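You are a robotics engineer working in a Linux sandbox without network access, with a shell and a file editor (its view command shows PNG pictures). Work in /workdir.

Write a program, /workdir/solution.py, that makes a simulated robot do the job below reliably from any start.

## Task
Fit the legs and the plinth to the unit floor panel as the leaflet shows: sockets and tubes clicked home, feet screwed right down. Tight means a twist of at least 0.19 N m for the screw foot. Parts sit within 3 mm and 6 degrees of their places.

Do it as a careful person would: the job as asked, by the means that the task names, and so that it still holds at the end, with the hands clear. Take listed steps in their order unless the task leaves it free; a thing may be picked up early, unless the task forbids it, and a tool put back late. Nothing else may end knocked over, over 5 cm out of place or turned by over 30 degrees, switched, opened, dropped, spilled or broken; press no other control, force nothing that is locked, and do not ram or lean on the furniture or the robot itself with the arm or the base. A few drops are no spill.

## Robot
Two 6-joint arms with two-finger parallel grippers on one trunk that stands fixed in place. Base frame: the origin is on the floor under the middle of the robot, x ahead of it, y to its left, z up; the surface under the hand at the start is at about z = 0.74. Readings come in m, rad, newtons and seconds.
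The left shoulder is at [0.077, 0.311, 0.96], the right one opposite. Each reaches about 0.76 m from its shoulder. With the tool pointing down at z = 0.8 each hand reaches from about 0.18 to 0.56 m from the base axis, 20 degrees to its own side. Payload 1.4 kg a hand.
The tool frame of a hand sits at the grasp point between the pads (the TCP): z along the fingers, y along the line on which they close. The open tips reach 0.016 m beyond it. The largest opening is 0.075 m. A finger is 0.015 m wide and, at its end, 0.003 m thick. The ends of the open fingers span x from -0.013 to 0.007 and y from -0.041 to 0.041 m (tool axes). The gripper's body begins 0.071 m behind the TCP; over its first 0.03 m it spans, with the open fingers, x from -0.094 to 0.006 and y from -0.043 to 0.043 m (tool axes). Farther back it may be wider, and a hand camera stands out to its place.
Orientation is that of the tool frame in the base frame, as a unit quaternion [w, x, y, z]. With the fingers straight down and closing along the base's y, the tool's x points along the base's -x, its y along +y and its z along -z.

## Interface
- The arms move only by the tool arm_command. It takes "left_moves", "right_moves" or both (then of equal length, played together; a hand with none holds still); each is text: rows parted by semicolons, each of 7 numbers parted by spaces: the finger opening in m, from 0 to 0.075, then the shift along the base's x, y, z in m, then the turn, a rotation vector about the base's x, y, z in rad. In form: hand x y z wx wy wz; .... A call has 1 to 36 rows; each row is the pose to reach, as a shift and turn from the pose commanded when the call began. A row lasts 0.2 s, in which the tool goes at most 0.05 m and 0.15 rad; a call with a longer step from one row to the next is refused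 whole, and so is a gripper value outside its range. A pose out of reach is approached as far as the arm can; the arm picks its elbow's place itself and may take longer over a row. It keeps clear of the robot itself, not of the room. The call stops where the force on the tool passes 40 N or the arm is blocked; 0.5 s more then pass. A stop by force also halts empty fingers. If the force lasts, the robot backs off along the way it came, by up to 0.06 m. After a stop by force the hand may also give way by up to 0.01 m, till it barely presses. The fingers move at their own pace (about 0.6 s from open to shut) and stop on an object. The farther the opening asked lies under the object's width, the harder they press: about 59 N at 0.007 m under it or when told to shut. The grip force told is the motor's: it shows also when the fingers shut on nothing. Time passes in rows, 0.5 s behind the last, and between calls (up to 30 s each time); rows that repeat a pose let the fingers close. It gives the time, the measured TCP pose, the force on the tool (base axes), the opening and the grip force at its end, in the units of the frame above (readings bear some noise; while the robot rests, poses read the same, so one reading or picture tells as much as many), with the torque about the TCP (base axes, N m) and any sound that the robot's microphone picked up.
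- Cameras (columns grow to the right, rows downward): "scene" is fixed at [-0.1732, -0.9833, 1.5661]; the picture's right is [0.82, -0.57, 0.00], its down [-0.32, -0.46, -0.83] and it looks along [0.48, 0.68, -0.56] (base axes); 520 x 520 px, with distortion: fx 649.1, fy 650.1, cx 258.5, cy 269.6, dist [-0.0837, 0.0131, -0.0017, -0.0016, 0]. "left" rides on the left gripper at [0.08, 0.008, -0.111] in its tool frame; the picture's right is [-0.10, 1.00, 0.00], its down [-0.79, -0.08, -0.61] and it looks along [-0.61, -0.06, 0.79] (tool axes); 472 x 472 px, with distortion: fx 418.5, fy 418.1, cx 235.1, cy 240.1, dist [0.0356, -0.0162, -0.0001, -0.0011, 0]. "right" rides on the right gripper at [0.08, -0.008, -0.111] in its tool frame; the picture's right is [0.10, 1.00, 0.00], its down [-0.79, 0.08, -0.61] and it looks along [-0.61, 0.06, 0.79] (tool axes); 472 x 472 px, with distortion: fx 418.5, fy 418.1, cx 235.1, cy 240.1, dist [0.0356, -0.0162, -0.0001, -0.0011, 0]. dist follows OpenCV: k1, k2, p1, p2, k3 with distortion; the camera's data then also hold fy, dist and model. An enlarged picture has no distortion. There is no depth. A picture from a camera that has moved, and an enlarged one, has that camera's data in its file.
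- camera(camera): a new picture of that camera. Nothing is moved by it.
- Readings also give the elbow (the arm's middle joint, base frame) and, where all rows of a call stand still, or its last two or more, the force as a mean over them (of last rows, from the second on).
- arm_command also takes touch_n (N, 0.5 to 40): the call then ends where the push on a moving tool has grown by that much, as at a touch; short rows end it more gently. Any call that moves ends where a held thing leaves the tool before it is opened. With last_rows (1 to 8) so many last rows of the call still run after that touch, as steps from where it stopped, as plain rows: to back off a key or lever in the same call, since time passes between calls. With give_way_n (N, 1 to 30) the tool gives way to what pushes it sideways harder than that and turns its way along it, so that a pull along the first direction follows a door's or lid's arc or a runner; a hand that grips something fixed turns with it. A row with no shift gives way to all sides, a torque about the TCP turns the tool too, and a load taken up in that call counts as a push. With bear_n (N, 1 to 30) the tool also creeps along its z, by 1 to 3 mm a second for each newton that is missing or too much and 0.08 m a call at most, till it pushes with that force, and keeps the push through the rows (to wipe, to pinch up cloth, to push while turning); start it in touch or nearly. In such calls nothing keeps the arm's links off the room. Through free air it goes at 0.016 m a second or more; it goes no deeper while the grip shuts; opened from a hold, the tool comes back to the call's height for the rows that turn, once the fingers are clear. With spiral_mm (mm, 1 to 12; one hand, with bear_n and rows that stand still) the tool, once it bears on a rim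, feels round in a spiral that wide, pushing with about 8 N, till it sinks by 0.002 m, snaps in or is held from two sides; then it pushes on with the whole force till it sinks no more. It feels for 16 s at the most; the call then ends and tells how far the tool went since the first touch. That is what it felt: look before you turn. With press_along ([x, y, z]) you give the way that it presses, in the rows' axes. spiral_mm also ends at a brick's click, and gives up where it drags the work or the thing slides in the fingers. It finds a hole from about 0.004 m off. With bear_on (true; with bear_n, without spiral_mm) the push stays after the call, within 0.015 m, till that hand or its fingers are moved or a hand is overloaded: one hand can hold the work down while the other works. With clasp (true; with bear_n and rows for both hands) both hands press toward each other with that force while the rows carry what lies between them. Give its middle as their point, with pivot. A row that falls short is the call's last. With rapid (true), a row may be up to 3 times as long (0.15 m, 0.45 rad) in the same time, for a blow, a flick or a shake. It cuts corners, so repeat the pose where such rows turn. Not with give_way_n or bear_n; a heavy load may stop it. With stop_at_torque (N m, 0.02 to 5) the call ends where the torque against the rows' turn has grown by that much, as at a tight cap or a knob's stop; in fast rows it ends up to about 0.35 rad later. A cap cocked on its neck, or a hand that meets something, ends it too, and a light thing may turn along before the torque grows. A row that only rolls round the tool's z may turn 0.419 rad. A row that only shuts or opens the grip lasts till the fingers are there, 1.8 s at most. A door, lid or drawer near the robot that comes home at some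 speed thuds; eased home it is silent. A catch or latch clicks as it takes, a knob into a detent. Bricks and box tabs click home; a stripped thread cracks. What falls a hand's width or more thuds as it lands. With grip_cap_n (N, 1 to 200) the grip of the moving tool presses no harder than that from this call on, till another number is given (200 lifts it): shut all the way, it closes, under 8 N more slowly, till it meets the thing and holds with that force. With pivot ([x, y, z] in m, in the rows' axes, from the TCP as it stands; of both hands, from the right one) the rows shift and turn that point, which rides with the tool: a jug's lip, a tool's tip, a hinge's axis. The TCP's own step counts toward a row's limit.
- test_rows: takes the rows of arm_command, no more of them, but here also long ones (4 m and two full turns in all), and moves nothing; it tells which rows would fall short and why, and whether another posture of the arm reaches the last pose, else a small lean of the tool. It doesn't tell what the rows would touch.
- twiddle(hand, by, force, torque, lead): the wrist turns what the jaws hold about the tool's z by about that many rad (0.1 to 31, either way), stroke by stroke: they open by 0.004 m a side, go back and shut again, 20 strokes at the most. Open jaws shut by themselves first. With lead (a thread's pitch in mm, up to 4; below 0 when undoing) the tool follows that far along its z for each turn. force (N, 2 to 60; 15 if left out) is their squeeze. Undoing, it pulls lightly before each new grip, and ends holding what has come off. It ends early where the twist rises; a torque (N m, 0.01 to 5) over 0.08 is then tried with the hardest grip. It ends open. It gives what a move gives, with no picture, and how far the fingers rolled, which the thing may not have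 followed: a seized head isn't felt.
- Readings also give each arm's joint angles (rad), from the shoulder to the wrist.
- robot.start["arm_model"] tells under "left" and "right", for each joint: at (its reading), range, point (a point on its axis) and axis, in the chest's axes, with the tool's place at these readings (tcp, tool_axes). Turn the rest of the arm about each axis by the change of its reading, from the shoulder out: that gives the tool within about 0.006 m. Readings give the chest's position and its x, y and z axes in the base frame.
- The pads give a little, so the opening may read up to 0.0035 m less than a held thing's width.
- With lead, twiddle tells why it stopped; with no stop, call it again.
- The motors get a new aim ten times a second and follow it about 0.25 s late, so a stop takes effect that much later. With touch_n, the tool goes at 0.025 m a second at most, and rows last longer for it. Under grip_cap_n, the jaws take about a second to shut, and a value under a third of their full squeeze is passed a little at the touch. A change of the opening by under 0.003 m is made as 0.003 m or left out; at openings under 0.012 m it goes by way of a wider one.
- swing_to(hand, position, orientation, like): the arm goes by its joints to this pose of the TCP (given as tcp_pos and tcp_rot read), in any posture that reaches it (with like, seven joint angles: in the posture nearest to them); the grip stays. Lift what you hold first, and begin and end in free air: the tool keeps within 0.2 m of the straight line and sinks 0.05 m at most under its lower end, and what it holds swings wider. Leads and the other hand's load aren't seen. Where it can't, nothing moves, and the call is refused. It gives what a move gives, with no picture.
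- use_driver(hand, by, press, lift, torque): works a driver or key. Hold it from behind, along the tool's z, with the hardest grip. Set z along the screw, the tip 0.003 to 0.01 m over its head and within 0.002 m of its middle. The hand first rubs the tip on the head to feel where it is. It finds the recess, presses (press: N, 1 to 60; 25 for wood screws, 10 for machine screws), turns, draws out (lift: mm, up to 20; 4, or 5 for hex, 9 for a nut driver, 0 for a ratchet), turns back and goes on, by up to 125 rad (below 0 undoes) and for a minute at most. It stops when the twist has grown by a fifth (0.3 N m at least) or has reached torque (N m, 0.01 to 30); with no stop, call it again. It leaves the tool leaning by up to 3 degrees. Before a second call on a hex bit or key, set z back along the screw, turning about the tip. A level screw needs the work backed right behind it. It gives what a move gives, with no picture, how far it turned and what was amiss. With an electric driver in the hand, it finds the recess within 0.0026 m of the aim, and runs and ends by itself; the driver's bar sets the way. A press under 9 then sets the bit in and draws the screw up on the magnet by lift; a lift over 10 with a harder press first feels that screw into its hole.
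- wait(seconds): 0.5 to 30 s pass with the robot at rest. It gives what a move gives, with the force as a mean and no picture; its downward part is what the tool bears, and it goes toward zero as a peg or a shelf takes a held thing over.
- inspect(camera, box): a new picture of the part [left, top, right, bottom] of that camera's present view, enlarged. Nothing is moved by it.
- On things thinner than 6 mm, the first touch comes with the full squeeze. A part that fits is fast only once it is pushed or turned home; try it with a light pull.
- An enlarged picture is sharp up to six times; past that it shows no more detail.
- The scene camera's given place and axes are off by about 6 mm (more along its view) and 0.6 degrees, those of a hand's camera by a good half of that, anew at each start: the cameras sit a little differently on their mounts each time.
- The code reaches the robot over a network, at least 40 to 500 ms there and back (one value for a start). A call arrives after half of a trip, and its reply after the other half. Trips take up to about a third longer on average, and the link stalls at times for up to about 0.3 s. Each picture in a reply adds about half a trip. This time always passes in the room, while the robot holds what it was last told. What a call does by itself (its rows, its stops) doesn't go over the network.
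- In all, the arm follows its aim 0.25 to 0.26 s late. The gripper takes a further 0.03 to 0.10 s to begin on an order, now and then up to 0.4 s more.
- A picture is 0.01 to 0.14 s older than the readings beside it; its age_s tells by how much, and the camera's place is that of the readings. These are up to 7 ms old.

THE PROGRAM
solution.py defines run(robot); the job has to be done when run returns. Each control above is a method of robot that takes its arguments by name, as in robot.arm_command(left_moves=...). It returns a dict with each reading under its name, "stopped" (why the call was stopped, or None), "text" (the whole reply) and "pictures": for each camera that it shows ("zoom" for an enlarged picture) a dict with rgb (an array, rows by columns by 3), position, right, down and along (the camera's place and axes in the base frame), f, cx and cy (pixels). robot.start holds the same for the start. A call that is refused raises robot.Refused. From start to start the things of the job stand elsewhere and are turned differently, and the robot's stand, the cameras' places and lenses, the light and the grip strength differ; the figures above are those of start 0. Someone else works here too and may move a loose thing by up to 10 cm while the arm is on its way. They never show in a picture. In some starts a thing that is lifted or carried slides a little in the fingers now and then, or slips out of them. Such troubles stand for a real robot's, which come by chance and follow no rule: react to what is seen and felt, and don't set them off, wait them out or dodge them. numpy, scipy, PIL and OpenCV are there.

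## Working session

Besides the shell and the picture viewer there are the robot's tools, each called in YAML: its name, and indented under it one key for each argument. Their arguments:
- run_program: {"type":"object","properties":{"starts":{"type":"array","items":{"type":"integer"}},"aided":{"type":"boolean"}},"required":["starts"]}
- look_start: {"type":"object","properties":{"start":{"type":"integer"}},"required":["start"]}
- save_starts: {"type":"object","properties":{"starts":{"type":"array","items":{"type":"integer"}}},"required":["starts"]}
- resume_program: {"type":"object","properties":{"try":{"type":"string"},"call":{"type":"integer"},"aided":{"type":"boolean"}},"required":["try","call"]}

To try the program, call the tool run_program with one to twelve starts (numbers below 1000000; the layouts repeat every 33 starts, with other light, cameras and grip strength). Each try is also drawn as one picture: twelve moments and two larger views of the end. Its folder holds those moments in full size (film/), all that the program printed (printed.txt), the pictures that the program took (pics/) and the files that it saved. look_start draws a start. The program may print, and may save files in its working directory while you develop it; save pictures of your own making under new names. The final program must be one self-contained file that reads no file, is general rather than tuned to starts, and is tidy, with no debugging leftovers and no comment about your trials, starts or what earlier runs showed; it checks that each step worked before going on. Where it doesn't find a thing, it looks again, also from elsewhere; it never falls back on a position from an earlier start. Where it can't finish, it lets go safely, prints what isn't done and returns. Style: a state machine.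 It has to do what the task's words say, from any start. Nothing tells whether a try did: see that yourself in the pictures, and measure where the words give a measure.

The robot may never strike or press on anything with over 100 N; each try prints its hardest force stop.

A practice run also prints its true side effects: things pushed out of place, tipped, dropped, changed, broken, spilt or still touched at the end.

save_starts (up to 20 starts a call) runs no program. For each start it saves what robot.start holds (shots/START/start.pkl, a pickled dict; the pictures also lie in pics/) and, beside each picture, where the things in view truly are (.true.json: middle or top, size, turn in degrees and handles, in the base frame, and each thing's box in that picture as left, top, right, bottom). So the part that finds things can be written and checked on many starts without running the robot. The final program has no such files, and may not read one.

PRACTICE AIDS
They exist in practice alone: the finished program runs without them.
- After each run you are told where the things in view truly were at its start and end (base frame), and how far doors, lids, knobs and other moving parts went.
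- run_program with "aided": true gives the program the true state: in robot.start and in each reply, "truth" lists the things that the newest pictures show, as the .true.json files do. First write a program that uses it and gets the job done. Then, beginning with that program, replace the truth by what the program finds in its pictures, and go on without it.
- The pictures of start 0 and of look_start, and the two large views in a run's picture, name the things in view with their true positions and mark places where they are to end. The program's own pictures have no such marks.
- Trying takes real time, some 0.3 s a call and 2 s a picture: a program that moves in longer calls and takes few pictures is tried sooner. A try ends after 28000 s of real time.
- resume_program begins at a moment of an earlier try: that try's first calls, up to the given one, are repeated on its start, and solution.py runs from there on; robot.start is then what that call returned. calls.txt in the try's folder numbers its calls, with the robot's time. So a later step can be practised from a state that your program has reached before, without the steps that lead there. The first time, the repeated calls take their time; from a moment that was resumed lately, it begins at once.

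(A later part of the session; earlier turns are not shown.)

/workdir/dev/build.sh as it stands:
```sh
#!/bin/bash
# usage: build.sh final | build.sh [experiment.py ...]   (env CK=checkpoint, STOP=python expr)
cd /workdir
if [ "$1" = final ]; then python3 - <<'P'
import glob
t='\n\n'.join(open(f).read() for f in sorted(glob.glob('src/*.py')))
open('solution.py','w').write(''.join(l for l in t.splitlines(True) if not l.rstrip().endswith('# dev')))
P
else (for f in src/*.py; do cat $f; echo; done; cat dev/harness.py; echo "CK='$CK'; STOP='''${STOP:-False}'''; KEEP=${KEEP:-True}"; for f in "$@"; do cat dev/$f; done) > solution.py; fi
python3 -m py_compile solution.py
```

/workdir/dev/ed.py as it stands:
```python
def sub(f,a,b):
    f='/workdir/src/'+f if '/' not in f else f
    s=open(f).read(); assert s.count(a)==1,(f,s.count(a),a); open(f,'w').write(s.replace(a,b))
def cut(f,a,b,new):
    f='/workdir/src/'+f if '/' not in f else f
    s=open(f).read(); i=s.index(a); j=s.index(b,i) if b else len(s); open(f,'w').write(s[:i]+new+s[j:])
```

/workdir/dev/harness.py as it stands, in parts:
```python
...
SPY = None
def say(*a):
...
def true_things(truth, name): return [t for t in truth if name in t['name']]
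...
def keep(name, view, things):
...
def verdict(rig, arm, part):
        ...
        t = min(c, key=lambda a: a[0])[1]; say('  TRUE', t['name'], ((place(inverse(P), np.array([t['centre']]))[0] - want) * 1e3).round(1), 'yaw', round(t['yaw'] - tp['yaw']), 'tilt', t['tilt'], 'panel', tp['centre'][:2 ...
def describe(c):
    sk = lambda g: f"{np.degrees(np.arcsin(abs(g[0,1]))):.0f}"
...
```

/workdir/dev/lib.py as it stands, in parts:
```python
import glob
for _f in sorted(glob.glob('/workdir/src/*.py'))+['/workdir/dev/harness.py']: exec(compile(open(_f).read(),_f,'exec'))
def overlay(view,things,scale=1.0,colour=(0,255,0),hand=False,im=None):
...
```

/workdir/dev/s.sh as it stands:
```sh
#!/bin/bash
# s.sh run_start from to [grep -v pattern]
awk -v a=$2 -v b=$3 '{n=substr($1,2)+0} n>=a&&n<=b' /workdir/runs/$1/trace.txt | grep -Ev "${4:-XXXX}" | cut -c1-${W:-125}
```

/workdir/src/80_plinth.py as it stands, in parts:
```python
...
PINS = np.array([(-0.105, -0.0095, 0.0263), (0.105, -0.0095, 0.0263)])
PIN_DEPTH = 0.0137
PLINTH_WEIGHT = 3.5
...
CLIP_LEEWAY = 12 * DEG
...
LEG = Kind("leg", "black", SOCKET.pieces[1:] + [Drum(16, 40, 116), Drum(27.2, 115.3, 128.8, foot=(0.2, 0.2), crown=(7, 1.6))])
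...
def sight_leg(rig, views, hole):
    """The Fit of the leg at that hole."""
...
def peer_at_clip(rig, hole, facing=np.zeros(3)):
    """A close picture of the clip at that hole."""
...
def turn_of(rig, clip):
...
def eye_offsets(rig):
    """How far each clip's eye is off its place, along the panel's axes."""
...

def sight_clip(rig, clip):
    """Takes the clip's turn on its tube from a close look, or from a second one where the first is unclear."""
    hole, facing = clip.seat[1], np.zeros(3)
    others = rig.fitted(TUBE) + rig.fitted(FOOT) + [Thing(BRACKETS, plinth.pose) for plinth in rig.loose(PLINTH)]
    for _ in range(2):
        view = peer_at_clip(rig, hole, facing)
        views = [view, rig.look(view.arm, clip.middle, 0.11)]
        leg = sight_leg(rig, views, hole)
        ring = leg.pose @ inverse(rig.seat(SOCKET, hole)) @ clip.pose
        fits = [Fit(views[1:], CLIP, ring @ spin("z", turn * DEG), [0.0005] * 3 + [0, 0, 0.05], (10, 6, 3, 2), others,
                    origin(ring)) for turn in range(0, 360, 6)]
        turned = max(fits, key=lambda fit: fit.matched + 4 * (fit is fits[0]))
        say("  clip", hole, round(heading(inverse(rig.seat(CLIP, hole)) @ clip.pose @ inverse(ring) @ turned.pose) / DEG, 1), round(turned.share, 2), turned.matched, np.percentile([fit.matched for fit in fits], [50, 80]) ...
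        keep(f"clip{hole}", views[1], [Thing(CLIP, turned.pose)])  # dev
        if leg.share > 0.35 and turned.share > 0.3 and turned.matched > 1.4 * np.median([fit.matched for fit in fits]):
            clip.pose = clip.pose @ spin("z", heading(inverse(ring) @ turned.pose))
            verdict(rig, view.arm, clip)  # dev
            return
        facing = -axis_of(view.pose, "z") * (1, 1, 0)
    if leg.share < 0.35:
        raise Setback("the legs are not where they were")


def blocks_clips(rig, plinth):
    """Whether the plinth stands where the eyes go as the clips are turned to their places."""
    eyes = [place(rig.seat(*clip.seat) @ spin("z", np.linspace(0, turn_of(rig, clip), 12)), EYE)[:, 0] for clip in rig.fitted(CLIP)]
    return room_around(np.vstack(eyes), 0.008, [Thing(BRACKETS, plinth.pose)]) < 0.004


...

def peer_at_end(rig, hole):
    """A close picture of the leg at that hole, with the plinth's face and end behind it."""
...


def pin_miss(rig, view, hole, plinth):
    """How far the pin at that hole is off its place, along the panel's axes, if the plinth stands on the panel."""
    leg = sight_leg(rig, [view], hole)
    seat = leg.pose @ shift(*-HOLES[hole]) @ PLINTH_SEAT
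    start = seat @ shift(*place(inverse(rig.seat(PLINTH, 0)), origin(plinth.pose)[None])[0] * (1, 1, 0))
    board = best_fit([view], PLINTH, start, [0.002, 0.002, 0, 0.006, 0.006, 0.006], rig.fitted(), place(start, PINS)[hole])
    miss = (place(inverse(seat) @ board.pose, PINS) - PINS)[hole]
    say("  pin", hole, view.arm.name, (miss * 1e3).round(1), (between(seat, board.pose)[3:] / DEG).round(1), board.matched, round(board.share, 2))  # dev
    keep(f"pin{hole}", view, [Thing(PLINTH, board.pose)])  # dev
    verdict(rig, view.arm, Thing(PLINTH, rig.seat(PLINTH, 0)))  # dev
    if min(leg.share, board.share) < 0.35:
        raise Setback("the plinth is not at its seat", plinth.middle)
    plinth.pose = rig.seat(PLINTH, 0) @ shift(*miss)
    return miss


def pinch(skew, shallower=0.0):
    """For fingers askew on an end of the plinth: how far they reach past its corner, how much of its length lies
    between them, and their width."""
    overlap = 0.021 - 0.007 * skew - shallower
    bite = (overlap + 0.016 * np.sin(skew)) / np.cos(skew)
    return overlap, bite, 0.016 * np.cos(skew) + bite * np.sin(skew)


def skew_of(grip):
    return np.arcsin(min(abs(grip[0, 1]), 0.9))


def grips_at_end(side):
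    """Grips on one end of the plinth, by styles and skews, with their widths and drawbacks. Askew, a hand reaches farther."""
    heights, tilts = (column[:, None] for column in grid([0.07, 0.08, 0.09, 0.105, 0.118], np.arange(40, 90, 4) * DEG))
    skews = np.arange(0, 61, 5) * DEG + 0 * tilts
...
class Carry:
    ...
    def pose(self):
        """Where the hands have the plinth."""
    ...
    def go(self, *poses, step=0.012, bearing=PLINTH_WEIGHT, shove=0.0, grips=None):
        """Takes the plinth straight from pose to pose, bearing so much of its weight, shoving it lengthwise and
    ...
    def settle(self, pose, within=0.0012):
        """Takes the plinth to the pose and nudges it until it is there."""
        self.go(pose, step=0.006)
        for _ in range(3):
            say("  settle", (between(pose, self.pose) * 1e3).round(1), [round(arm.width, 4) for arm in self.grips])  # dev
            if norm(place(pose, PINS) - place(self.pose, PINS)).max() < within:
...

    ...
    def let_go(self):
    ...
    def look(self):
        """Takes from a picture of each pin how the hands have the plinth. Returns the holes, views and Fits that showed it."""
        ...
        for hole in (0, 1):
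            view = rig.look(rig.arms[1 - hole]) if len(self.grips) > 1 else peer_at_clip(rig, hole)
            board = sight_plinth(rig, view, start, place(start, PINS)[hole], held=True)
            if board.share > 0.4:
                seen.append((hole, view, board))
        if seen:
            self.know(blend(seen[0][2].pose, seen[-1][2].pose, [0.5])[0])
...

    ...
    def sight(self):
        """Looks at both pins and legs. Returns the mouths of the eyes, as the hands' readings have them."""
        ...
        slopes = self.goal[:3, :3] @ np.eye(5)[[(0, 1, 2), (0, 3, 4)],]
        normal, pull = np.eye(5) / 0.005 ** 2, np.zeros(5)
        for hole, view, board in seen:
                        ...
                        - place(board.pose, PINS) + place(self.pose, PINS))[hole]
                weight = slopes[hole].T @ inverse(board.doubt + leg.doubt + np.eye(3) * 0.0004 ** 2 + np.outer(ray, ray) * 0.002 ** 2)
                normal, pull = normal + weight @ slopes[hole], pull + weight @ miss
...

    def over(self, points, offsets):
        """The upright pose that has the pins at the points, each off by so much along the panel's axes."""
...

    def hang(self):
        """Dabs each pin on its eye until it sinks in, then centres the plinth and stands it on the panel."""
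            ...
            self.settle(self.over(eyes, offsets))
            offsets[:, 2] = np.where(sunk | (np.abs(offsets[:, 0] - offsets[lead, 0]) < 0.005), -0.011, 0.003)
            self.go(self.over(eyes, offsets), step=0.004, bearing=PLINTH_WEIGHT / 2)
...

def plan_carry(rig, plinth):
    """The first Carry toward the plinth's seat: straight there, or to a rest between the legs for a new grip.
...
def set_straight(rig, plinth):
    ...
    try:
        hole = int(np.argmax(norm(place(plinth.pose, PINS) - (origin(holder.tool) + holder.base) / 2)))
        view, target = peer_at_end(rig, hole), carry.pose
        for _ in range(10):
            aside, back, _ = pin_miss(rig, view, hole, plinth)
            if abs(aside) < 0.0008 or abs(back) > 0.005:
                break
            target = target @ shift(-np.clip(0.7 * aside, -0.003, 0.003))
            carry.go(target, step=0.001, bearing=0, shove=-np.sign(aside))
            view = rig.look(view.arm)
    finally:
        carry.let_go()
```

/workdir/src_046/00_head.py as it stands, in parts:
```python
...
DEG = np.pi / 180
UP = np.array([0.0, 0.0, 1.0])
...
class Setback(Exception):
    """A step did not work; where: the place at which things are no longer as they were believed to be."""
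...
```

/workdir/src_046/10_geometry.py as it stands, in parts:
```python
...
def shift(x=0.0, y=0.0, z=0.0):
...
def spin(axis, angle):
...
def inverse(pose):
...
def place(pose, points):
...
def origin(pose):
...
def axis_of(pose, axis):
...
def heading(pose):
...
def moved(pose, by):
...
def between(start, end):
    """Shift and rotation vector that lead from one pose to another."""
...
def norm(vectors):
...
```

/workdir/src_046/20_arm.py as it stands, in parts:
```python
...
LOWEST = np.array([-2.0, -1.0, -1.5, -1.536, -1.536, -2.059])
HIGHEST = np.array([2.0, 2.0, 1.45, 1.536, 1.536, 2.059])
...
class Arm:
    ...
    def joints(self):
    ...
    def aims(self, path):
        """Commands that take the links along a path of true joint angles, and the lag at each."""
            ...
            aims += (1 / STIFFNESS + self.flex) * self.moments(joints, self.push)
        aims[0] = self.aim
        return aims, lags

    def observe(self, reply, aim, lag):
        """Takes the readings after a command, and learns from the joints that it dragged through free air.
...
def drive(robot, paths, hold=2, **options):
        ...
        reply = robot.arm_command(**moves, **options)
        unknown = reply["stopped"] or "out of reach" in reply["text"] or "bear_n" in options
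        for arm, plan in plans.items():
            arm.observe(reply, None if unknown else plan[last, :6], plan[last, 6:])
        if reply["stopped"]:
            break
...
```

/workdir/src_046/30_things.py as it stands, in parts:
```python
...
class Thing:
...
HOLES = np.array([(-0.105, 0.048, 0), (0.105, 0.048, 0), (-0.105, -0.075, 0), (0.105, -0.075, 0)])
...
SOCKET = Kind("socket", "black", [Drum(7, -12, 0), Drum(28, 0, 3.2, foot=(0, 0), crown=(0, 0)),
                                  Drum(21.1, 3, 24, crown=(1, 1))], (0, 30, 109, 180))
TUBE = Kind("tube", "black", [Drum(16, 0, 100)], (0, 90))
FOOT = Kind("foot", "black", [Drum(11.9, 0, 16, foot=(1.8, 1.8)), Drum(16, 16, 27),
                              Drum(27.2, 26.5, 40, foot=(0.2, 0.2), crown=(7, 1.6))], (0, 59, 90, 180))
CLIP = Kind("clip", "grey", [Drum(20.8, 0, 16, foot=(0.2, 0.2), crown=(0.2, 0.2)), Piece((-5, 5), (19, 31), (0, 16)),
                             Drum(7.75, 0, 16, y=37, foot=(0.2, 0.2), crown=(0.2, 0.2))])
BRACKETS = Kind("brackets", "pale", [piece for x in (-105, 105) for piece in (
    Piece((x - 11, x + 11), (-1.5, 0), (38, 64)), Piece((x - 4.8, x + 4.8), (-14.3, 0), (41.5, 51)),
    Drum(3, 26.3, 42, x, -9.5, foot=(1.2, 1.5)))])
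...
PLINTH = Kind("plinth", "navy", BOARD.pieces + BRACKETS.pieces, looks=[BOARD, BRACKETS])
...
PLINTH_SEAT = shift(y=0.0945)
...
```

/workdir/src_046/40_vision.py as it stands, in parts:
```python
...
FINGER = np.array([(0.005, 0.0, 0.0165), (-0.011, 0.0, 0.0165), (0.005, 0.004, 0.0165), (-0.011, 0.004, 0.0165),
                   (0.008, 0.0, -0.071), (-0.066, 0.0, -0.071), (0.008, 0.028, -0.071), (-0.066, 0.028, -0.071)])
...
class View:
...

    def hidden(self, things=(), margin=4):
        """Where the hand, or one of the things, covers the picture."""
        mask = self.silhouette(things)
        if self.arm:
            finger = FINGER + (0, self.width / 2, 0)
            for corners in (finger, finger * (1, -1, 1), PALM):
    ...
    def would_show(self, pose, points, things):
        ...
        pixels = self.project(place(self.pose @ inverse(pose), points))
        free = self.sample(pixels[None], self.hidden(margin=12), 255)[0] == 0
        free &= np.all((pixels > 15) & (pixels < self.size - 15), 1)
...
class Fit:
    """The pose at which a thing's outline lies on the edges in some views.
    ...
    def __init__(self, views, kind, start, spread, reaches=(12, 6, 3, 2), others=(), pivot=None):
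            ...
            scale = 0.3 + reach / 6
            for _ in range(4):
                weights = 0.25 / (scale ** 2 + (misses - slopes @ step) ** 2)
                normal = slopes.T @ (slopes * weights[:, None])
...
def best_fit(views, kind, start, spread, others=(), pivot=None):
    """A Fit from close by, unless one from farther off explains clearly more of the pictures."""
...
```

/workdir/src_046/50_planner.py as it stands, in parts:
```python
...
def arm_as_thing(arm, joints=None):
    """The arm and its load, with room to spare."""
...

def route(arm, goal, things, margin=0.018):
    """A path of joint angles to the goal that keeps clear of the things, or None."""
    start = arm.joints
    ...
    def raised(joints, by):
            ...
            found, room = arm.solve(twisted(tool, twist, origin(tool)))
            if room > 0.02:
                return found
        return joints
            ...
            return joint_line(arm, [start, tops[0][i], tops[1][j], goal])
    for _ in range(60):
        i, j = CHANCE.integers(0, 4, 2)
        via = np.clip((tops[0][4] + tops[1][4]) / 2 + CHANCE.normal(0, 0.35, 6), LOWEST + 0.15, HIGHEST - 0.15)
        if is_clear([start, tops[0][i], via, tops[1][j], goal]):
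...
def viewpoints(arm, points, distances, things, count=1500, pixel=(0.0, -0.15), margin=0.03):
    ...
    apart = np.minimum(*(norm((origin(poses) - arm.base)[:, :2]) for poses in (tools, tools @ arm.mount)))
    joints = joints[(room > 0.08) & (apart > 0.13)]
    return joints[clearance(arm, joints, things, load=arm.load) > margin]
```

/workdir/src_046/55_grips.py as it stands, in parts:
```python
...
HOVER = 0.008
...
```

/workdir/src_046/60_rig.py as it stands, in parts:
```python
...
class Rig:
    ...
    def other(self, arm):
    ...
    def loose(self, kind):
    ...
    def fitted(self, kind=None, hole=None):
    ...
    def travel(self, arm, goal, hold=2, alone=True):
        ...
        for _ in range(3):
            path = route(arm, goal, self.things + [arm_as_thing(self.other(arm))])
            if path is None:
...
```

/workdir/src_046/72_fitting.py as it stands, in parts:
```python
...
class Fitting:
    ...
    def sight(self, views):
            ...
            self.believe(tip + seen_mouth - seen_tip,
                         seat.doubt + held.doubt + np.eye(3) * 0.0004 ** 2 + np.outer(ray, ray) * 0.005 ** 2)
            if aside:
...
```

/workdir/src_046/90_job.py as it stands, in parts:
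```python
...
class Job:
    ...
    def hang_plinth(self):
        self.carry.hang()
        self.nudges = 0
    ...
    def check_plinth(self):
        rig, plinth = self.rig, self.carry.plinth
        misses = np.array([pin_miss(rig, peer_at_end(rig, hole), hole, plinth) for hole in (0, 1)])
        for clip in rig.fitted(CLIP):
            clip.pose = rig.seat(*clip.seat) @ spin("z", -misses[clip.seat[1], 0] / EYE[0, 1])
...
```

```bash
cd /workdir && cat > /tmp/e.py <<'E'
exec(open('/workdir/dev/ed.py').read())
# --- reach limits
sub('20_arm.py','''        aims[0] = self.aim
        return aims, lags''','''        return np.vstack([self.aim, np.clip(aims[1:], LOWEST + 0.004, HIGHEST - 0.004)]), lags''')
sub('20_arm.py','''        unknown = reply["stopped"] or "out of reach" in reply["text"] or "bear_n" in options
        for arm, plan in plans.items():
            arm.observe(reply, None if unknown else plan[last, :6], plan[last, 6:])
''','''        if "out of reach" in reply["text"]:
            reply = dict(reply, stopped="out of reach")
        for arm, plan in plans.items():
            arm.observe(reply, None if reply["stopped"] else plan[last, :6], plan[last, 6:])
''')
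sub('50_planner.py','''def route(arm, goal, things, margin=0.018):
    """A path of joint angles to the goal that keeps clear of the things, or None."""''','''def route(arm, goal, things, detours=0, margin=0.018):
    """A path of joint angles to the goal that keeps clear of the things, or None. So many detours are drawn by lot."""''')
sub('50_planner.py','if room > 0.02:\n                return found','if room > 0.05:\n                return found')
sub('50_planner.py','for _ in range(60):','for _ in range(detours):')
sub('50_planner.py','LOWEST + 0.15, HIGHEST - 0.15)','0.7 * LOWEST, 0.9 * HIGHEST)')
sub('50_planner.py','joints = joints[(room > 0.08) & (apart > 0.13)]','joints = joints[(room > 0.08) & (apart > 0.13) & (np.abs(joints[:, 0]) < 1.45)]')
sub('60_rig.py','path = route(arm, goal, self.things + [arm_as_thing(self.other(arm))])','path = route(arm, goal, self.things + [arm_as_thing(self.other(arm))], 100)')
sub('60_rig.py','''        for _ in range(3):
            path = route''','''        for _ in range(4):
            path = route''')
# --- fingers as they will be
sub('40_vision.py','''    def hidden(self, things=(), margin=4):
        """Where the hand, or one of the things, covers the picture."""''','''    def hidden(self, things=(), margin=4, width=None):
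        """Where the hand, with its fingers as they are or so far apart, or one of the things, covers the picture."""''')
sub('40_vision.py','finger = FINGER + (0, self.width / 2, 0)','finger = FINGER + (0, (width or self.width) / 2, 0)')
sub('40_vision.py','self.hidden(margin=12), 255)','self.hidden((), 12, self.arm.span), 255)')
# --- plinth
f='80_plinth.py'
cut(f,'def peer_at_end','def pinch','''def pin_miss(rig, view, hole, plinth):
    """How far the pin at that hole is off its place, along the panel's axes, if the plinth stands on the panel; or None."""
    views = [view, rig.look(view.arm, place(rig.seat(PLINTH, 0), PINS * (1.1, 3, 2.4))[hole], 0.15)]
    leg = sight_leg(rig, views, hole)
    seat = leg.pose @ shift(*-HOLES[hole]) @ PLINTH_SEAT
    start = seat @ shift(*place(inverse(rig.seat(PLINTH, 0)), origin(plinth.pose)[None])[0] * (1, 1, 0))
    board = best_fit(views, PLINTH, start, [0.002, 0.002, 0, 0.006, 0.006, 0.006], rig.fitted(), place(start, PINS)[hole])
    miss = (place(inverse(seat) @ board.pose, PINS) - PINS)[hole]
    say("  pin", hole, view.arm.name, (miss * 1e3).round(1), (between(seat, board.pose)[3:] / DEG).round(1), board.matched, round(board.share, 2))  # dev
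    keep(f"pin{hole}", views[1], [Thing(PLINTH, board.pose), Thing(LEG, leg.pose)])  # dev
    verdict(rig, view.arm, Thing(PLINTH, rig.seat(PLINTH, 0)))  # dev
    return miss if leg.share > 0.28 and board.share > 0.45 else None


def sight_pin(rig, hole, plinth):
    """A close picture of the leg at that hole with the plinth's end behind it, and the pin's miss in it.

    What is unclear, or shows the pin beside its eye, is looked at from other places too.
    """
    points = np.array([(0.15, -0.003, z) for z in (0.01, 0.05, 0.09, 0.12)] + [(0.13, -0.003, 0.003), (0.12, -0.003, 0.12),
                      (0.105, -0.0465, 0.135), (0.105, -0.08, 0.005), (0.135, -0.0465, 0.005)]) * (2 * hole - 1, 1, 1)
    for aside in (0.0, 1.0, -0.5):
        facing = rig.panel.pose[:3, :3] @ (aside * (1 - 2 * hole), 1, 0)
        view = rig.peer(place(rig.seat(PLINTH, 0), points), (0.22, 0.34), facing)
        miss = pin_miss(rig, view, hole, plinth)
        if miss is not None and abs(miss[1]) < 0.0045:
            return view, miss
    raise Setback("the plinth is not at its seat", plinth.middle)


''')
sub(f,'''            view = rig.look(rig.arms[1 - hole]) if len(self.grips) > 1 else peer_at_clip(rig, hole)
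            board =''','''            try:
                view = rig.look(rig.arms[1 - hole]) if len(self.grips) > 1 else peer_at_clip(rig, hole)
            except Setback:
                continue
            board =''')
sub(f,'normal, pull = np.eye(5) / 0.005 ** 2, np.zeros(5)','normal, pull = np.diag(np.array([0.002] + [0.005] * 4) ** -2), np.zeros(5)')
sub(f,'np.outer(ray, ray) * 0.002 ** 2)','np.outer(ray, ray) * 0.005 ** 2)')
cut(f,'    def hang(self):','def plan_carry','''    def misses(self, eyes):
        """How far the pins' tips are off the mouths of the eyes, along the panel's axes."""
        return (place(self.pose, PINS) - eyes) @ self.goal[:3, :3]

    def hang(self):
        """Dabs each pin on its eye until it sinks in. Returns the mouths of the eyes."""
        self.settle(moved(self.goal @ shift(y=0.012), (PIN_DEPTH + HOVER + 0.005) * UP), 0.003)
        eyes, offsets = self.sight(), np.zeros((2, 3))
        sunk, searches = np.zeros(2, bool), [Search(0.0018, 0.002) for _ in PINS]
        for attempt in range(12):
            lead, apart = int(sunk[0]), (eyes[1] - eyes[0]) @ self.goal[:3, 0] - norm(PINS[1] - PINS[0])
            offsets[lead, :2] = searches[lead].best()
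            offsets[1 - lead, 0] = offsets[lead, 0] + apart * (2 * lead - 1)
            offsets[:, 2] = np.where(sunk, -0.008, 0.007)
            if attempt % 2 == 0 and not sunk.any():
                self.settle(self.over(eyes, offsets + (0, 0.003, 0)), 0.003)
                eyes = self.sight()
            self.settle(self.over(eyes, offsets))
            offsets[:, 2] = np.where(sunk | (np.abs(offsets[:, 0] - offsets[lead, 0]) < 0.005), -0.012, 0.003)
            self.go(self.over(eyes, offsets), step=0.004)
            misses = self.misses(eyes)
            sunk = (misses[:, 2] < -0.0055) & (sunk | (norm(misses[:, :2]) < 0.008))
            say("  peck", lead, (searches[lead].best() * 1e3).round(1), (misses * 1e3).round(1).tolist(), sunk)  # dev
            if sunk.all():
                return eyes
            if not sunk[lead]:
                searches[lead].misses.append(misses[lead, :2])
            offsets = np.c_[misses[:, :2], np.where(sunk, -0.008, 0.007)]
            self.go(self.over(eyes, offsets), step=0.005)
        self.go(self.over(eyes, [(0, 0, HOVER)] * 2), step=0.005)
        raise Setback("the plinth's pins did not go in")

    def rock(self, pose):
        """Rocks the plinth on the panel, so that no pin stays jammed and no clip cocked."""
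        for angle in (0.0, -0.05, 0.03, 0.0):
            self.go(pose @ spin("x", angle), step=0.004, bearing=0)
            truly(self, angle)  # dev

    def stand(self, eyes):
        """Centres the plinth by its pins, stands it on the panel and, if both pins are right in, lets go."""
        offsets = self.misses(eyes)
        offsets[:, 0] -= 0.8 * np.mean((offsets + eye_offsets(self.rig))[:, 0])
        offsets[:, 2] = -0.011
        truly(self, "dabbed")  # dev
        self.go(self.over(eyes, offsets), step=0.002)
        truly(self, "centred")  # dev
        offsets[:, 2] = -PIN_DEPTH - 0.002
        self.rock(self.over(eyes, offsets))
        say("  stood", (self.misses(eyes) * 1e3).round(1).tolist())  # dev
        if self.misses(eyes)[:, 2].max() > -0.0105 and self.misses(self.sight())[:, 2].mean() > -0.0105:
            self.go(self.over(eyes, offsets * (1, 1, 0) + HOVER * UP), step=0.005)
            raise Setback("the plinth's pins have jammed")
        self.plinth.pose = self.goal
        self.let_go()
        truly(self, "free")  # dev


''')
cut(f,'    try:\n        hole = int(np.argmax',None,'''    try:
        hole = int(np.argmax(norm(place(plinth.pose, PINS) - (origin(holder.tool) + holder.base) / 2)))
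        (view, miss), target = sight_pin(rig, hole, plinth), carry.pose
        for _ in range(10):
            if miss is None or abs(miss[0]) < 0.0008 or abs(miss[1]) > 0.005:
                break
            plinth.pose = rig.seat(PLINTH, 0) @ shift(*miss)
            target = target @ shift(-np.clip(0.7 * miss[0], -0.003, 0.003))
            carry.go(target, step=0.001, bearing=0, shove=-np.sign(miss[0]))
            miss = pin_miss(rig, rig.look(view.arm), hole, plinth)
    finally:
        carry.let_go()
''')
f='90_job.py'
sub(f,'self.carry.hang()','self.carry.stand(self.carry.hang())')
sub(f,'''        misses = np.array([pin_miss(rig, peer_at_end(rig, hole), hole, plinth) for hole in (0, 1)])
''','''        misses = np.array([sight_pin(rig, hole, plinth)[1] for hole in (0, 1)])
        plinth.pose = rig.seat(PLINTH, 0) @ shift(*misses.mean(0))
''')
sub('/workdir/dev/harness.py','def describe(c):','''def truly(carry, label):
    if not SPY.truth: return
    seen = []
    for arm in carry.rig.arms:
        carry.rig.look(arm); seen += SPY.truth
    tp = (true_things(seen, 'panel') or [SPY.tp])[0]; P = inverse(shift(*tp['centre'][:2], 0.758) @ spin('z', tp['yaw'] * DEG))
    at = lambda t: place(P, np.array([t['centre']]))[0] * 1e3
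    out = {('clip', int(at(t)[0] > 0)) if 'clip' in t['name'] else ('a', 0): t for t in true_things(seen, 'plinth') if 'stand' not in t['name']}
    say('  TRULY', label, *[f"| clip{k[1]} z{at(t)[2]-32:.0f} yaw {t['yaw']-tp['yaw']:.0f} tilt {t['tilt']}" if k[0] == 'clip' else f"{(at(t)-(0,95.3,60)).round(1)} tilt {t['tilt']}" for k, t in sorted(out.items(), key=lambda a: a[0])])
def describe(c):''')
E
python3 /tmp/e.py; for s in 70 91 95 98 93 78; do ls runs/046_start$s | grep hang_plinth | head -3 | paste -sd' '; done
```

```text
ck_0808_hang_plinth.pkl ck_0925_hang_plinth.pkl
ck_0953_hang_plinth.pkl
ck_0952_hang_plinth.pkl
ck_1019_hang_plinth.pkl
ck_0964_hang_plinth.pkl ck_1091_hang_plinth.pkl ck_1094_hang_plinth.pkl
ck_0912_hang_plinth.pkl ck_0920_hang_plinth.pkl ck_0923_hang_plinth.pkl
```

```bash
cd /workdir && CK='046_start91/ck_0953_hang_plinth.pkl 046_start95/ck_0952_hang_plinth.pkl 046_start98/ck_1019_hang_plinth.pkl 046_start70/ck_0808_hang_plinth.pkl 046_start93/ck_0964_hang_plinth.pkl 046_start78/ck_0912_hang_plinth.pkl' dev/build.sh; head -3 runs/046_start91/calls.txt; ls -d runs/04[3-5]*
```

```text
1 3.0 s arm_command
2 5.9 s arm_command
3 6.0 s inspect
runs/043_start41
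runs/044_start59
runs/045_start36
```

resume_program:
  try: "046_start91"
  call: 953
  aided: true

```text
start 91: the program ran to its end; ended at 2594 s after 445 calls; force stops 0; side effects: none; picture: runs/047_start91/film.png
truly, at the start (base frame, m): unit floor panel middle [0.445, -0.1, 0.749], turned -90.0 degrees; plinth clip middle [0.326, 0.371, 0.748], turned -165.0 degrees; plinth clip middle [0.423, -0.518, 0.748], turned 79.0 degrees; short navy plinth middle [0.634, -0.15, 0.805], turned -73.0 degrees; leg tube middle [0.271, 0.138, 0.756], turned -164.0 degrees; screw foot middle [0.586, 0.259, 0.76], turned -73.0 degrees; leg socket middle [0.431, -0.321, 0.768], turned -90.0 degrees; leg tube middle [0.28, -0.28, 0.756], turned 28.0 degrees; screw foot middle [0.356, -0.297, 0.76], turned 86.0 degrees; leg socket middle [0.352, 0.105, 0.758], turned -41.0 degrees; leg tube middle [0.299, 0.218, 0.756], turned -128.0 degrees; screw foot middle [0.659, 0.116, 0.76], turned -142.0 degrees; leg socket middle [0.431, -0.409, 0.768], turned -90.0 degrees; leg tube middle [0.335, -0.391, 0.756], turned -54.0 degrees; screw foot middle [0.679, -0.454, 0.76], turned -116.0 degrees; leg parts holder middle [0.475, 0.165, 0.751], turned -90.0 degrees
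truly, at the end (base frame, m): unit floor panel middle [0.444, -0.099, 0.749], turned -90.0 degrees; plinth clip middle [0.502, 0.007, 0.79], turned -88.0 degrees; plinth clip middle [0.504, -0.203, 0.79], turned -88.0 degrees; short navy plinth middle [0.538, -0.098, 0.818], turned -90.0 degrees; leg socket middle [0.369, -0.204, 0.764], turned 71.0 degrees; leg tube middle [0.491, -0.204, 0.813], turned 125.0 degrees; screw foot middle [0.491, -0.204, 0.867], turned -124.0 degrees; leg socket middle [0.491, 0.006, 0.764], turned -56.0 degrees; leg tube middle [0.369, -0.204, 0.813], turned -57.0 degrees; leg socket middle [0.369, 0.006, 0.764], turned -51.0 degrees; leg tube middle [0.491, 0.006, 0.813], turned 130.0 degrees; screw foot middle [0.369, 0.006, 0.867], turned -148.0 degrees; leg socket middle [0.491, -0.204, 0.764], turned -61.0 degrees; screw foot middle [0.369, -0.204, 0.867], turned -60.0 degrees; leg parts holder middle [0.475, -0.365, 0.751], turned -90.0 degrees; leg parts holder middle [0.475, 0.165, 0.751], turned -90.0 degrees
check_plinth: the plinth is not at its seat with its pins in the eyes
check_plinth: the plinth is not at its seat with its pins in the eyes
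legs and plinth are fitted
```

```bash
cd /workdir; W=150 dev/s.sh 047_start91 953 1110 "board|settle|carried" | head -70
```

```text
[956 1904s]   leg 0 [-0.8  3.  -5.6 10.9  0.2 -0. ] 70 0.6900
[956 1904s]   leg 1 [-1.5 -0.8  0.8 -1.5  5.4  0. ] 44 0.5300
[956 1904s]   eyes [-0.4 -1.5 -2.9 -2.2 -0.9] [1.7 0.6 0.7 0.6 1.3] pins off [[5.4, 13.8, 14.6], [0.1, 13.3, 10.7]]
[957 1904s]   TRUE short navy plinth [ 0.  12.7 26. ] yaw 0 tilt 1 panel [0.444, -0.099] -90.0000
[961 1908s]   leg 0 [ -3.2  -2.8  -4.9 -16.5   5.2  -0. ] 68 0.6600
[961 1908s]   leg 1 [-1.6  0.4  0.4 -0.7  2.4  0. ] 52 0.7300
[961 1908s]   eyes [ 0.1 -2.7 -1.9 -3.4 -1.1] [1.7 0.5 0.6 0.6 1.4] pins off [[-0.9, 4.2, 7.1], [-6.2, 3.8, 9.5]]
[962 1908s]   TRUE short navy plinth [-6.   2.7 23. ] yaw 0 tilt 1 panel [0.444, -0.099] -90.0000
[967 1917s]   peck 0 [0. 0.] [[-1.7, 6.4, -2.7], [-7.5, 4.7, 10.0]] [False False]
[972 1925s]   peck 0 [0. 0.] [[-1.7, 5.0, -2.8], [-7.2, 7.8, 6.4]] [False False]
[976 1928s]   leg 0 [-3.  -1.5 -4.6 -2.1  4.9 -0. ] 83 0.6500
[976 1928s]   leg 1 [-1.1 -0.5  0.5 -0.6  5.   0. ] 53 0.7100
[976 1928s]   eyes [ 0.2 -2.5 -1.9 -2.9 -1.3] [1.8 0.5 0.7 0.5 1.3] pins off [[1.2, 4.1, 7.2], [-4.2, 12.0, 6.4]]
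[977 1928s]   TRUE short navy plinth [-5.   6.7 21. ] yaw 3 tilt 1 panel [0.444, -0.099] -90.0000
[982 1937s]   peck 0 [0. 0.] [[-2.1, 3.0, -3.1], [-7.6, 7.5, 4.8]] [False False]
[988 1945s]   peck 0 [0. 0.] [[-1.2, 4.0, -2.9], [-7.0, 10.9, 10.6]] [False False]
[992 1948s]   leg 0 [-2.8 -1.4 -1.   2.1  5.7  0. ] 75 0.5600
[992 1948s]   leg 1 [-0.6 -0.1  0.9 -0.7  2.1  0. ] 65 0.7900
[992 1948s]   eyes [ 0.2 -2.4  2.  -2.7 -2.2] [1.8 0.5 0.7 0.5 1.4] pins off [[1.3, 2.6, 1.3], [-4.3, 14.1, 8.5]]
[993 1948s]   TRUE short navy plinth [-6.   6.7 22. ] yaw 4 tilt 1 panel [0.444, -0.099] -90.0000
[998 1957s]   peck 0 [0. 0.] [[-0.1, 2.3, -6.8], [-5.8, 11.9, 7.8]] [ True False]
[1004 1966s]   peck 1 [0. 0.] [[3.9, 2.9, -9.0], [-1.5, 1.0, -10.0]] [ True  True]
[1006 1966s]   TRULY dabbed [-2.   0.7  7. ] tilt 1 | clip0 z0 yaw 3 tilt 0 | clip1 z0 yaw 3 tilt 0
[1009 1968s]   TRULY centred [-1.   0.7  8. ] tilt 1 | clip0 z0 yaw 3 tilt 0 | clip1 z0 yaw 3 tilt 0
[1012 1969s]   TRULY 0.0000 [-2.  -0.3 -0. ] tilt 0 | clip0 z1 yaw 3 tilt 5 | clip1 z0 yaw 3 tilt 0
[1015 1972s]   TRULY -0.0500 [-2.   2.7  1. ] tilt 3 | clip0 z0 yaw 2 tilt 0 | clip1 z0 yaw 3 tilt 0
[1018 1974s]   TRULY 0.0300 [-2.  -2.3 -0. ] tilt 1 | clip0 z0 yaw 2 tilt 0 | clip1 z0 yaw 3 tilt 0
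[1021 1976s]   TRULY 0.0000 [-2.  -1.3 -0. ] tilt 0 | clip0 z0 yaw 3 tilt 0 | clip1 z0 yaw 3 tilt 0
[1021 1976s]   stood [[5.0, 0.8, -16.7], [-0.3, 0.1, -14.5]]
[1027 1983s]   TRULY free [-2.  -1.3 -0. ] tilt 0 | clip0 z0 yaw 3 tilt 0 | clip1 z0 yaw 3 tilt 0
[1031 1993s]   leg 0 [  0.4   5.3  -1.1   4.9 -10.8  -0.1] 130 0.4200
[1031 1993s]   pin 0 left [-3.4 -1.5 -0. ] [-0.2 -0.5  0.2] 284 0.8400
[1032 1993s]   TRUE short navy plinth [-2.  -1.3 -0. ] yaw 0 tilt 0 panel [0.444, -0.099] -90.0000
[1036 2003s]   leg 1 [ 0.2  1.1  0.6 -2.8  2.6 -0. ] 114 0.4900
[1036 2003s]   pin 1 right [-1.3 -0.8  0. ] [-0.1 -0.5  0.2] 265 0.9400
[1037 2003s]   TRUE short navy plinth [-2.  -1.3 -0. ] yaw 0 tilt 0 panel [0.444, -0.099] -90.0000
[1040 2008s]   leg 0 [-2.5  2.8  1.9 -3.1  2.4  0. ] 168 0.6700
[1040 2008s]   clip 0 1.2000 0.6400 41 [17.5 19. ] 41
[1041 2008s]   TRUE plinth clip [-0.8 -2.   0. ] yaw 3 tilt 0 panel [0.444, -0.099] -90.0000
[1044 2014s]   leg 1 [ 0.3  1.8  0.9 -1.4 -1.  -0. ] 175 0.6900
[1044 2014s]   clip 1 4.2000 0.6700 51 [30.5 36.2] 45
[1045 2014s]   TRUE plinth clip [-0.1  0.1  0. ] yaw 3 tilt 0 panel [0.444, -0.099] -90.0000
[1045 2014s]   STRAIGHT left x-0.15 h0.090 t56 m10>10 blind0.0 cost 1.0 z0.76 rest
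[1050 2030s]   shut [(0.0192, 0.0197, array([-0., -0., -1.,  2.,  3.,  2.]))]
[1051 2031s]   clasped [(0.0192, array([-1., -1., -1.,  1.,  3.,  0.]))]
[1054 2034s]   leg 1 [  0.3   0.2   3.5   0.1 -21.    0. ] 214 0.7400
[1054 2034s]   pin 1 right [ 0.   0.6 -0.1] [-0.   0.5  1.1] 198 0.8900
[1055 2034s]   TRUE short navy plinth [-1.   0.7 -0. ] yaw 1 tilt 2 panel [0.444, -0.099] -90.0000
[1062 2049s]   leg 0 [ 0.3 -0.5  0.  -8.4  3.5  0. ] 158 0.5400
[1062 2049s]   pin 0 right [ 0.2 -0.2 -0. ] [0.2 0.4 0.4] 202 0.8700
[1063 2049s]   TRUE short navy plinth [-1.   0.7 -0. ] yaw 1 tilt 1 panel [0.444, -0.099] -90.0000
[1066 2054s]   leg 1 [  0.6   1.4   0.7  -0.8 -18.7   0. ] 188 0.8700
[1066 2054s]   pin 1 right [ 0.5 -0.7 -0. ] [0.1 0.  0.5] 122 0.7700
[1067 2054s]   TRUE short navy plinth [-1.   0.7 -0. ] yaw 1 tilt 1 panel [0.444, -0.099] -90.0000
[1070 2061s]   leg 0 [-0.9  2.4  1.  -4.5 -1.1  0. ] 187 0.7900
[1070 2061s]   clip 0 -130.8000 0.5900 63 [37.5 45. ] 48
[1071 2061s]   TRUE plinth clip [-10.1  17.8   0. ] yaw 2 tilt 0 panel [0.444, -0.099] -90.0000
[1074 2066s]   leg 1 [-0.2  2.2 -0.3  7.1 -1.1  0. ] 191 0.8000
[1074 2066s]   clip 1 -1.4000 0.6200 44 [12.  16.2] 44
[1075 2066s]   TRUE plinth clip [-0.3  1.   0. ] yaw 0 tilt 0 panel [0.444, -0.099] -90.0000
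[1075 2066s] SETBACK check_plinth the plinth is not at its seat with its pins in the eyes
[1082 2081s]   find_panel 3 [ 4.3 -1.2  0.   0.   0.   7. ] [np.float64(0.69), np.float64(0.61)]
[1084 2085s]   find_panel 4 [ 0.8 -0.9  0.   0.   0.   4.2] [np.float64(0.72), np.float64(0.68)]
```

```bash
cd /workdir && grep -E "  clip|SETBACK" runs/047_start91/trace.txt | cut -c1-120; python3 dev/see.py 3 0.12 $(ls runs/047_start91/v_*clip0.pkl | head -6)
```

```text
[1040 2008s]   clip 0 1.2000 0.6400 41 [17.5 19. ] 41
[1044 2014s]   clip 1 4.2000 0.6700 51 [30.5 36.2] 45
[1070 2061s]   clip 0 -130.8000 0.5900 63 [37.5 45. ] 48
[1074 2066s]   clip 1 -1.4000 0.6200 44 [12.  16.2] 44
[1075 2066s] SETBACK check_plinth the plinth is not at its seat with its pins in the eyes
[1130 2169s]   clip 0 1.5000 0.7500 61 [33. 35.] 24
[1134 2174s]   clip 1 -0.7000 0.6800 64 [28. 32.] 56
[1206 2280s]   clip 0 3.8000 0.6900 55 [36. 39.] 55
[1210 2286s]   clip 1 2.3000 0.7100 54 [35. 38.] 54
[1245 2340s]   clip 0 -97.3000 0.6500 52 [36.  39.2] 45
[1249 2346s]   clip 1 -0.0000 0.6900 60 [33.5 39.2] 60
[1250 2346s] SETBACK check_plinth the plinth is not at its seat with its pins in the eyes
[1301 2445s]   clip 0 1.9000 0.7900 45 [22.5 25. ] 26
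[1305 2450s]   clip 1 -0.0000 0.6600 60 [26.  29.2] 60
[1388 2570s]   clip 0 1.6000 0.7200 58 [36. 38.] 58
[1392 2575s]   clip 1 0.2000 0.5700 43 [31. 33.] 43
[1396 2587s]   clip 1 5.5000 0.5400 51 [34.5 37. ] 51
```

View /tmp/a.png

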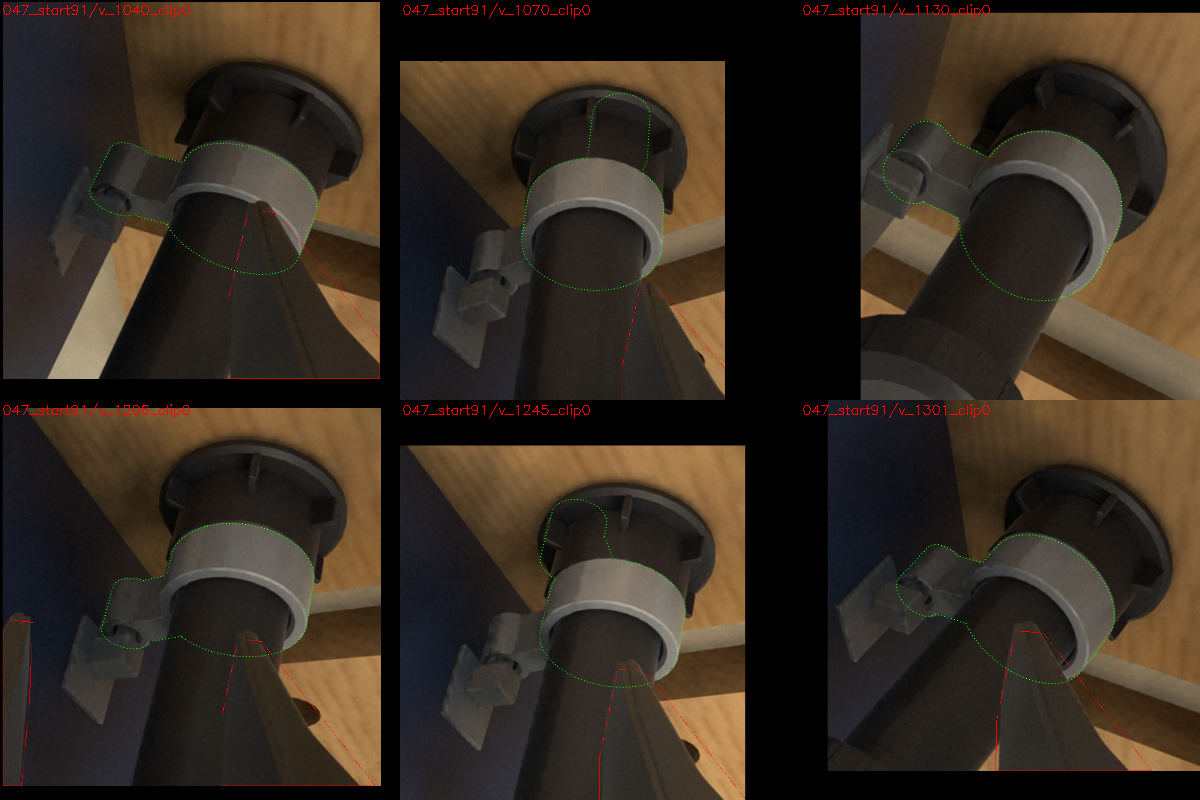

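```bash
cd /workdir && cat > /tmp/e.py <<'E'
exec(open('/workdir/dev/ed.py').read())
f='80_plinth.py'
cut(f,'def sight_clip','def blocks_clips','''def sight_clip(rig, clip):
    """Takes the clip's turn on its tube from a close look. What is unclear or unexpected is looked at from other sides too."""
    hole, facing, votes = clip.seat[1], np.zeros(3), np.zeros(60)
    others = rig.fitted(TUBE) + rig.fitted(FOOT) + [Thing(BRACKETS, plinth.pose) for plinth in rig.loose(PLINTH)]
    for convincing in (60, 42, 30):
        view = peer_at_clip(rig, hole, facing)
        facing = axis_of(spin("z", 140 * DEG) @ view.pose, "z") * (1, 1, 0)
        views = [view, rig.look(view.arm, clip.middle, 0.11)]
        leg = sight_leg(rig, views, hole)
        if leg.share < 0.35:
            continue
        ring = leg.pose @ inverse(rig.seat(SOCKET, hole)) @ clip.pose
        fits = [Fit(views[1:], CLIP, ring @ spin("z", turn * DEG), [0.0005] * 3 + [0, 0, 0.05], (10, 6, 3, 2), others,
                    origin(ring)) for turn in range(0, 360, 6)]
        matched = np.array([fit.matched + 4 * (fit is fits[0]) for fit in fits])
        votes += matched - np.median(matched)
        turn = heading(inverse(ring) @ fits[np.argmax(votes)].pose)
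        say("  clip", hole, round((turn_of(rig, clip) + turn) / DEG, 1), votes.max(), votes[0], np.median(matched))  # dev
        keep(f"clip{hole}", views[1], [Thing(CLIP, fits[np.argmax(votes)].pose)])  # dev
        if votes.max() > (12 if abs(turn) < CLIP_LEEWAY else convincing):
            clip.pose = clip.pose @ spin("z", turn)
            verdict(rig, view.arm, clip)  # dev
            return
    if not votes.any():
        raise Setback("the legs are not where they were")


''')
sub(f,'''            self.go(self.over(eyes, offsets), step=0.004)
            misses''','''            self.go(self.over(eyes, offsets), step=0.004, bearing=PLINTH_WEIGHT * (1 - len(self.grips) / 4))
            misses''')
sub(f,'< 0.005), -0.012, 0.003)','< 0.005), -0.011, 0.003)')
E
python3 /tmp/e.py; CK='046_start91/ck_0953_hang_plinth.pkl 046_start95/ck_0952_hang_plinth.pkl 046_start98/ck_1019_hang_plinth.pkl 046_start70/ck_0808_hang_plinth.pkl 046_start93/ck_0964_hang_plinth.pkl 046_start78/ck_0912_hang_plinth.pkl' STOP='sum(job.setbacks.values())>2' dev/build.sh
```

```text
(no output)
```

resume_program:
  try: "046_start78"
  call: 912
  aided: true

```text
start 78: the program ran to its end; ended at 1982 s after 104 calls; force stops 0; side effects: none; picture: runs/048_start78/film.png
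truly, at the start (base frame, m): unit floor panel middle [0.463, -0.045, 0.749], turned -6.0 degrees; plinth clip middle [0.351, 0.398, 0.748], turned 27.0 degrees; plinth clip middle [0.496, -0.476, 0.748], turned 151.0 degrees; short navy plinth middle [0.672, -0.074, 0.805], turned -89.0 degrees; leg socket middle [0.495, 0.256, 0.768], turned -90.0 degrees; leg tube middle [0.366, 0.152, 0.756], turned 124.0 degrees; screw foot middle [0.442, 0.369, 0.76], turned 0.0 degrees; leg socket middle [0.481, -0.271, 0.768], turned -90.0 degrees; leg tube middle [0.388, -0.239, 0.756], turned -125.0 degrees; screw foot middle [0.569, -0.271, 0.766], turned -90.0 degrees; leg socket middle [0.494, 0.168, 0.768], turned -90.0 degrees; leg tube middle [0.383, 0.228, 0.756], turned 134.0 degrees; screw foot middle [0.738, 0.128, 0.76], turned 101.0 degrees; leg socket middle [0.378, -0.428, 0.758], turned -111.0 degrees; leg tube middle [0.386, -0.332, 0.79], turned -79.0 degrees; screw foot middle [0.681, -0.316, 0.76], turned 20.0 degrees
truly, at the end (base frame, m): unit floor panel middle [0.461, -0.045, 0.749], turned -9.0 degrees; plinth clip middle [0.574, -0.002, 0.79], turned -11.0 degrees; short navy plinth middle [0.475, 0.049, 0.818], turned -9.0 degrees; leg socket middle [0.346, -0.103, 0.764], turned -139.0 degrees; leg tube middle [0.553, -0.135, 0.813], turned 50.0 degrees; leg socket middle [0.572, -0.014, 0.764], turned -64.0 degrees; leg tube middle [0.572, -0.014, 0.813], turned -134.0 degrees; leg socket middle [0.553, -0.135, 0.764], turned -126.0 degrees; leg tube middle [0.346, -0.103, 0.813], turned 151.0 degrees; screw foot middle [0.553, -0.135, 0.867], turned 49.0 degrees; screw foot middle [0.572, -0.014, 0.867], turned 46.0 degrees; leg parts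 holder middle [0.525, -0.315, 0.751], turned -89.0 degrees; leg parts holder middle [0.538, 0.212, 0.751], turned -90.0 degrees
legs and plinth are fitted
```

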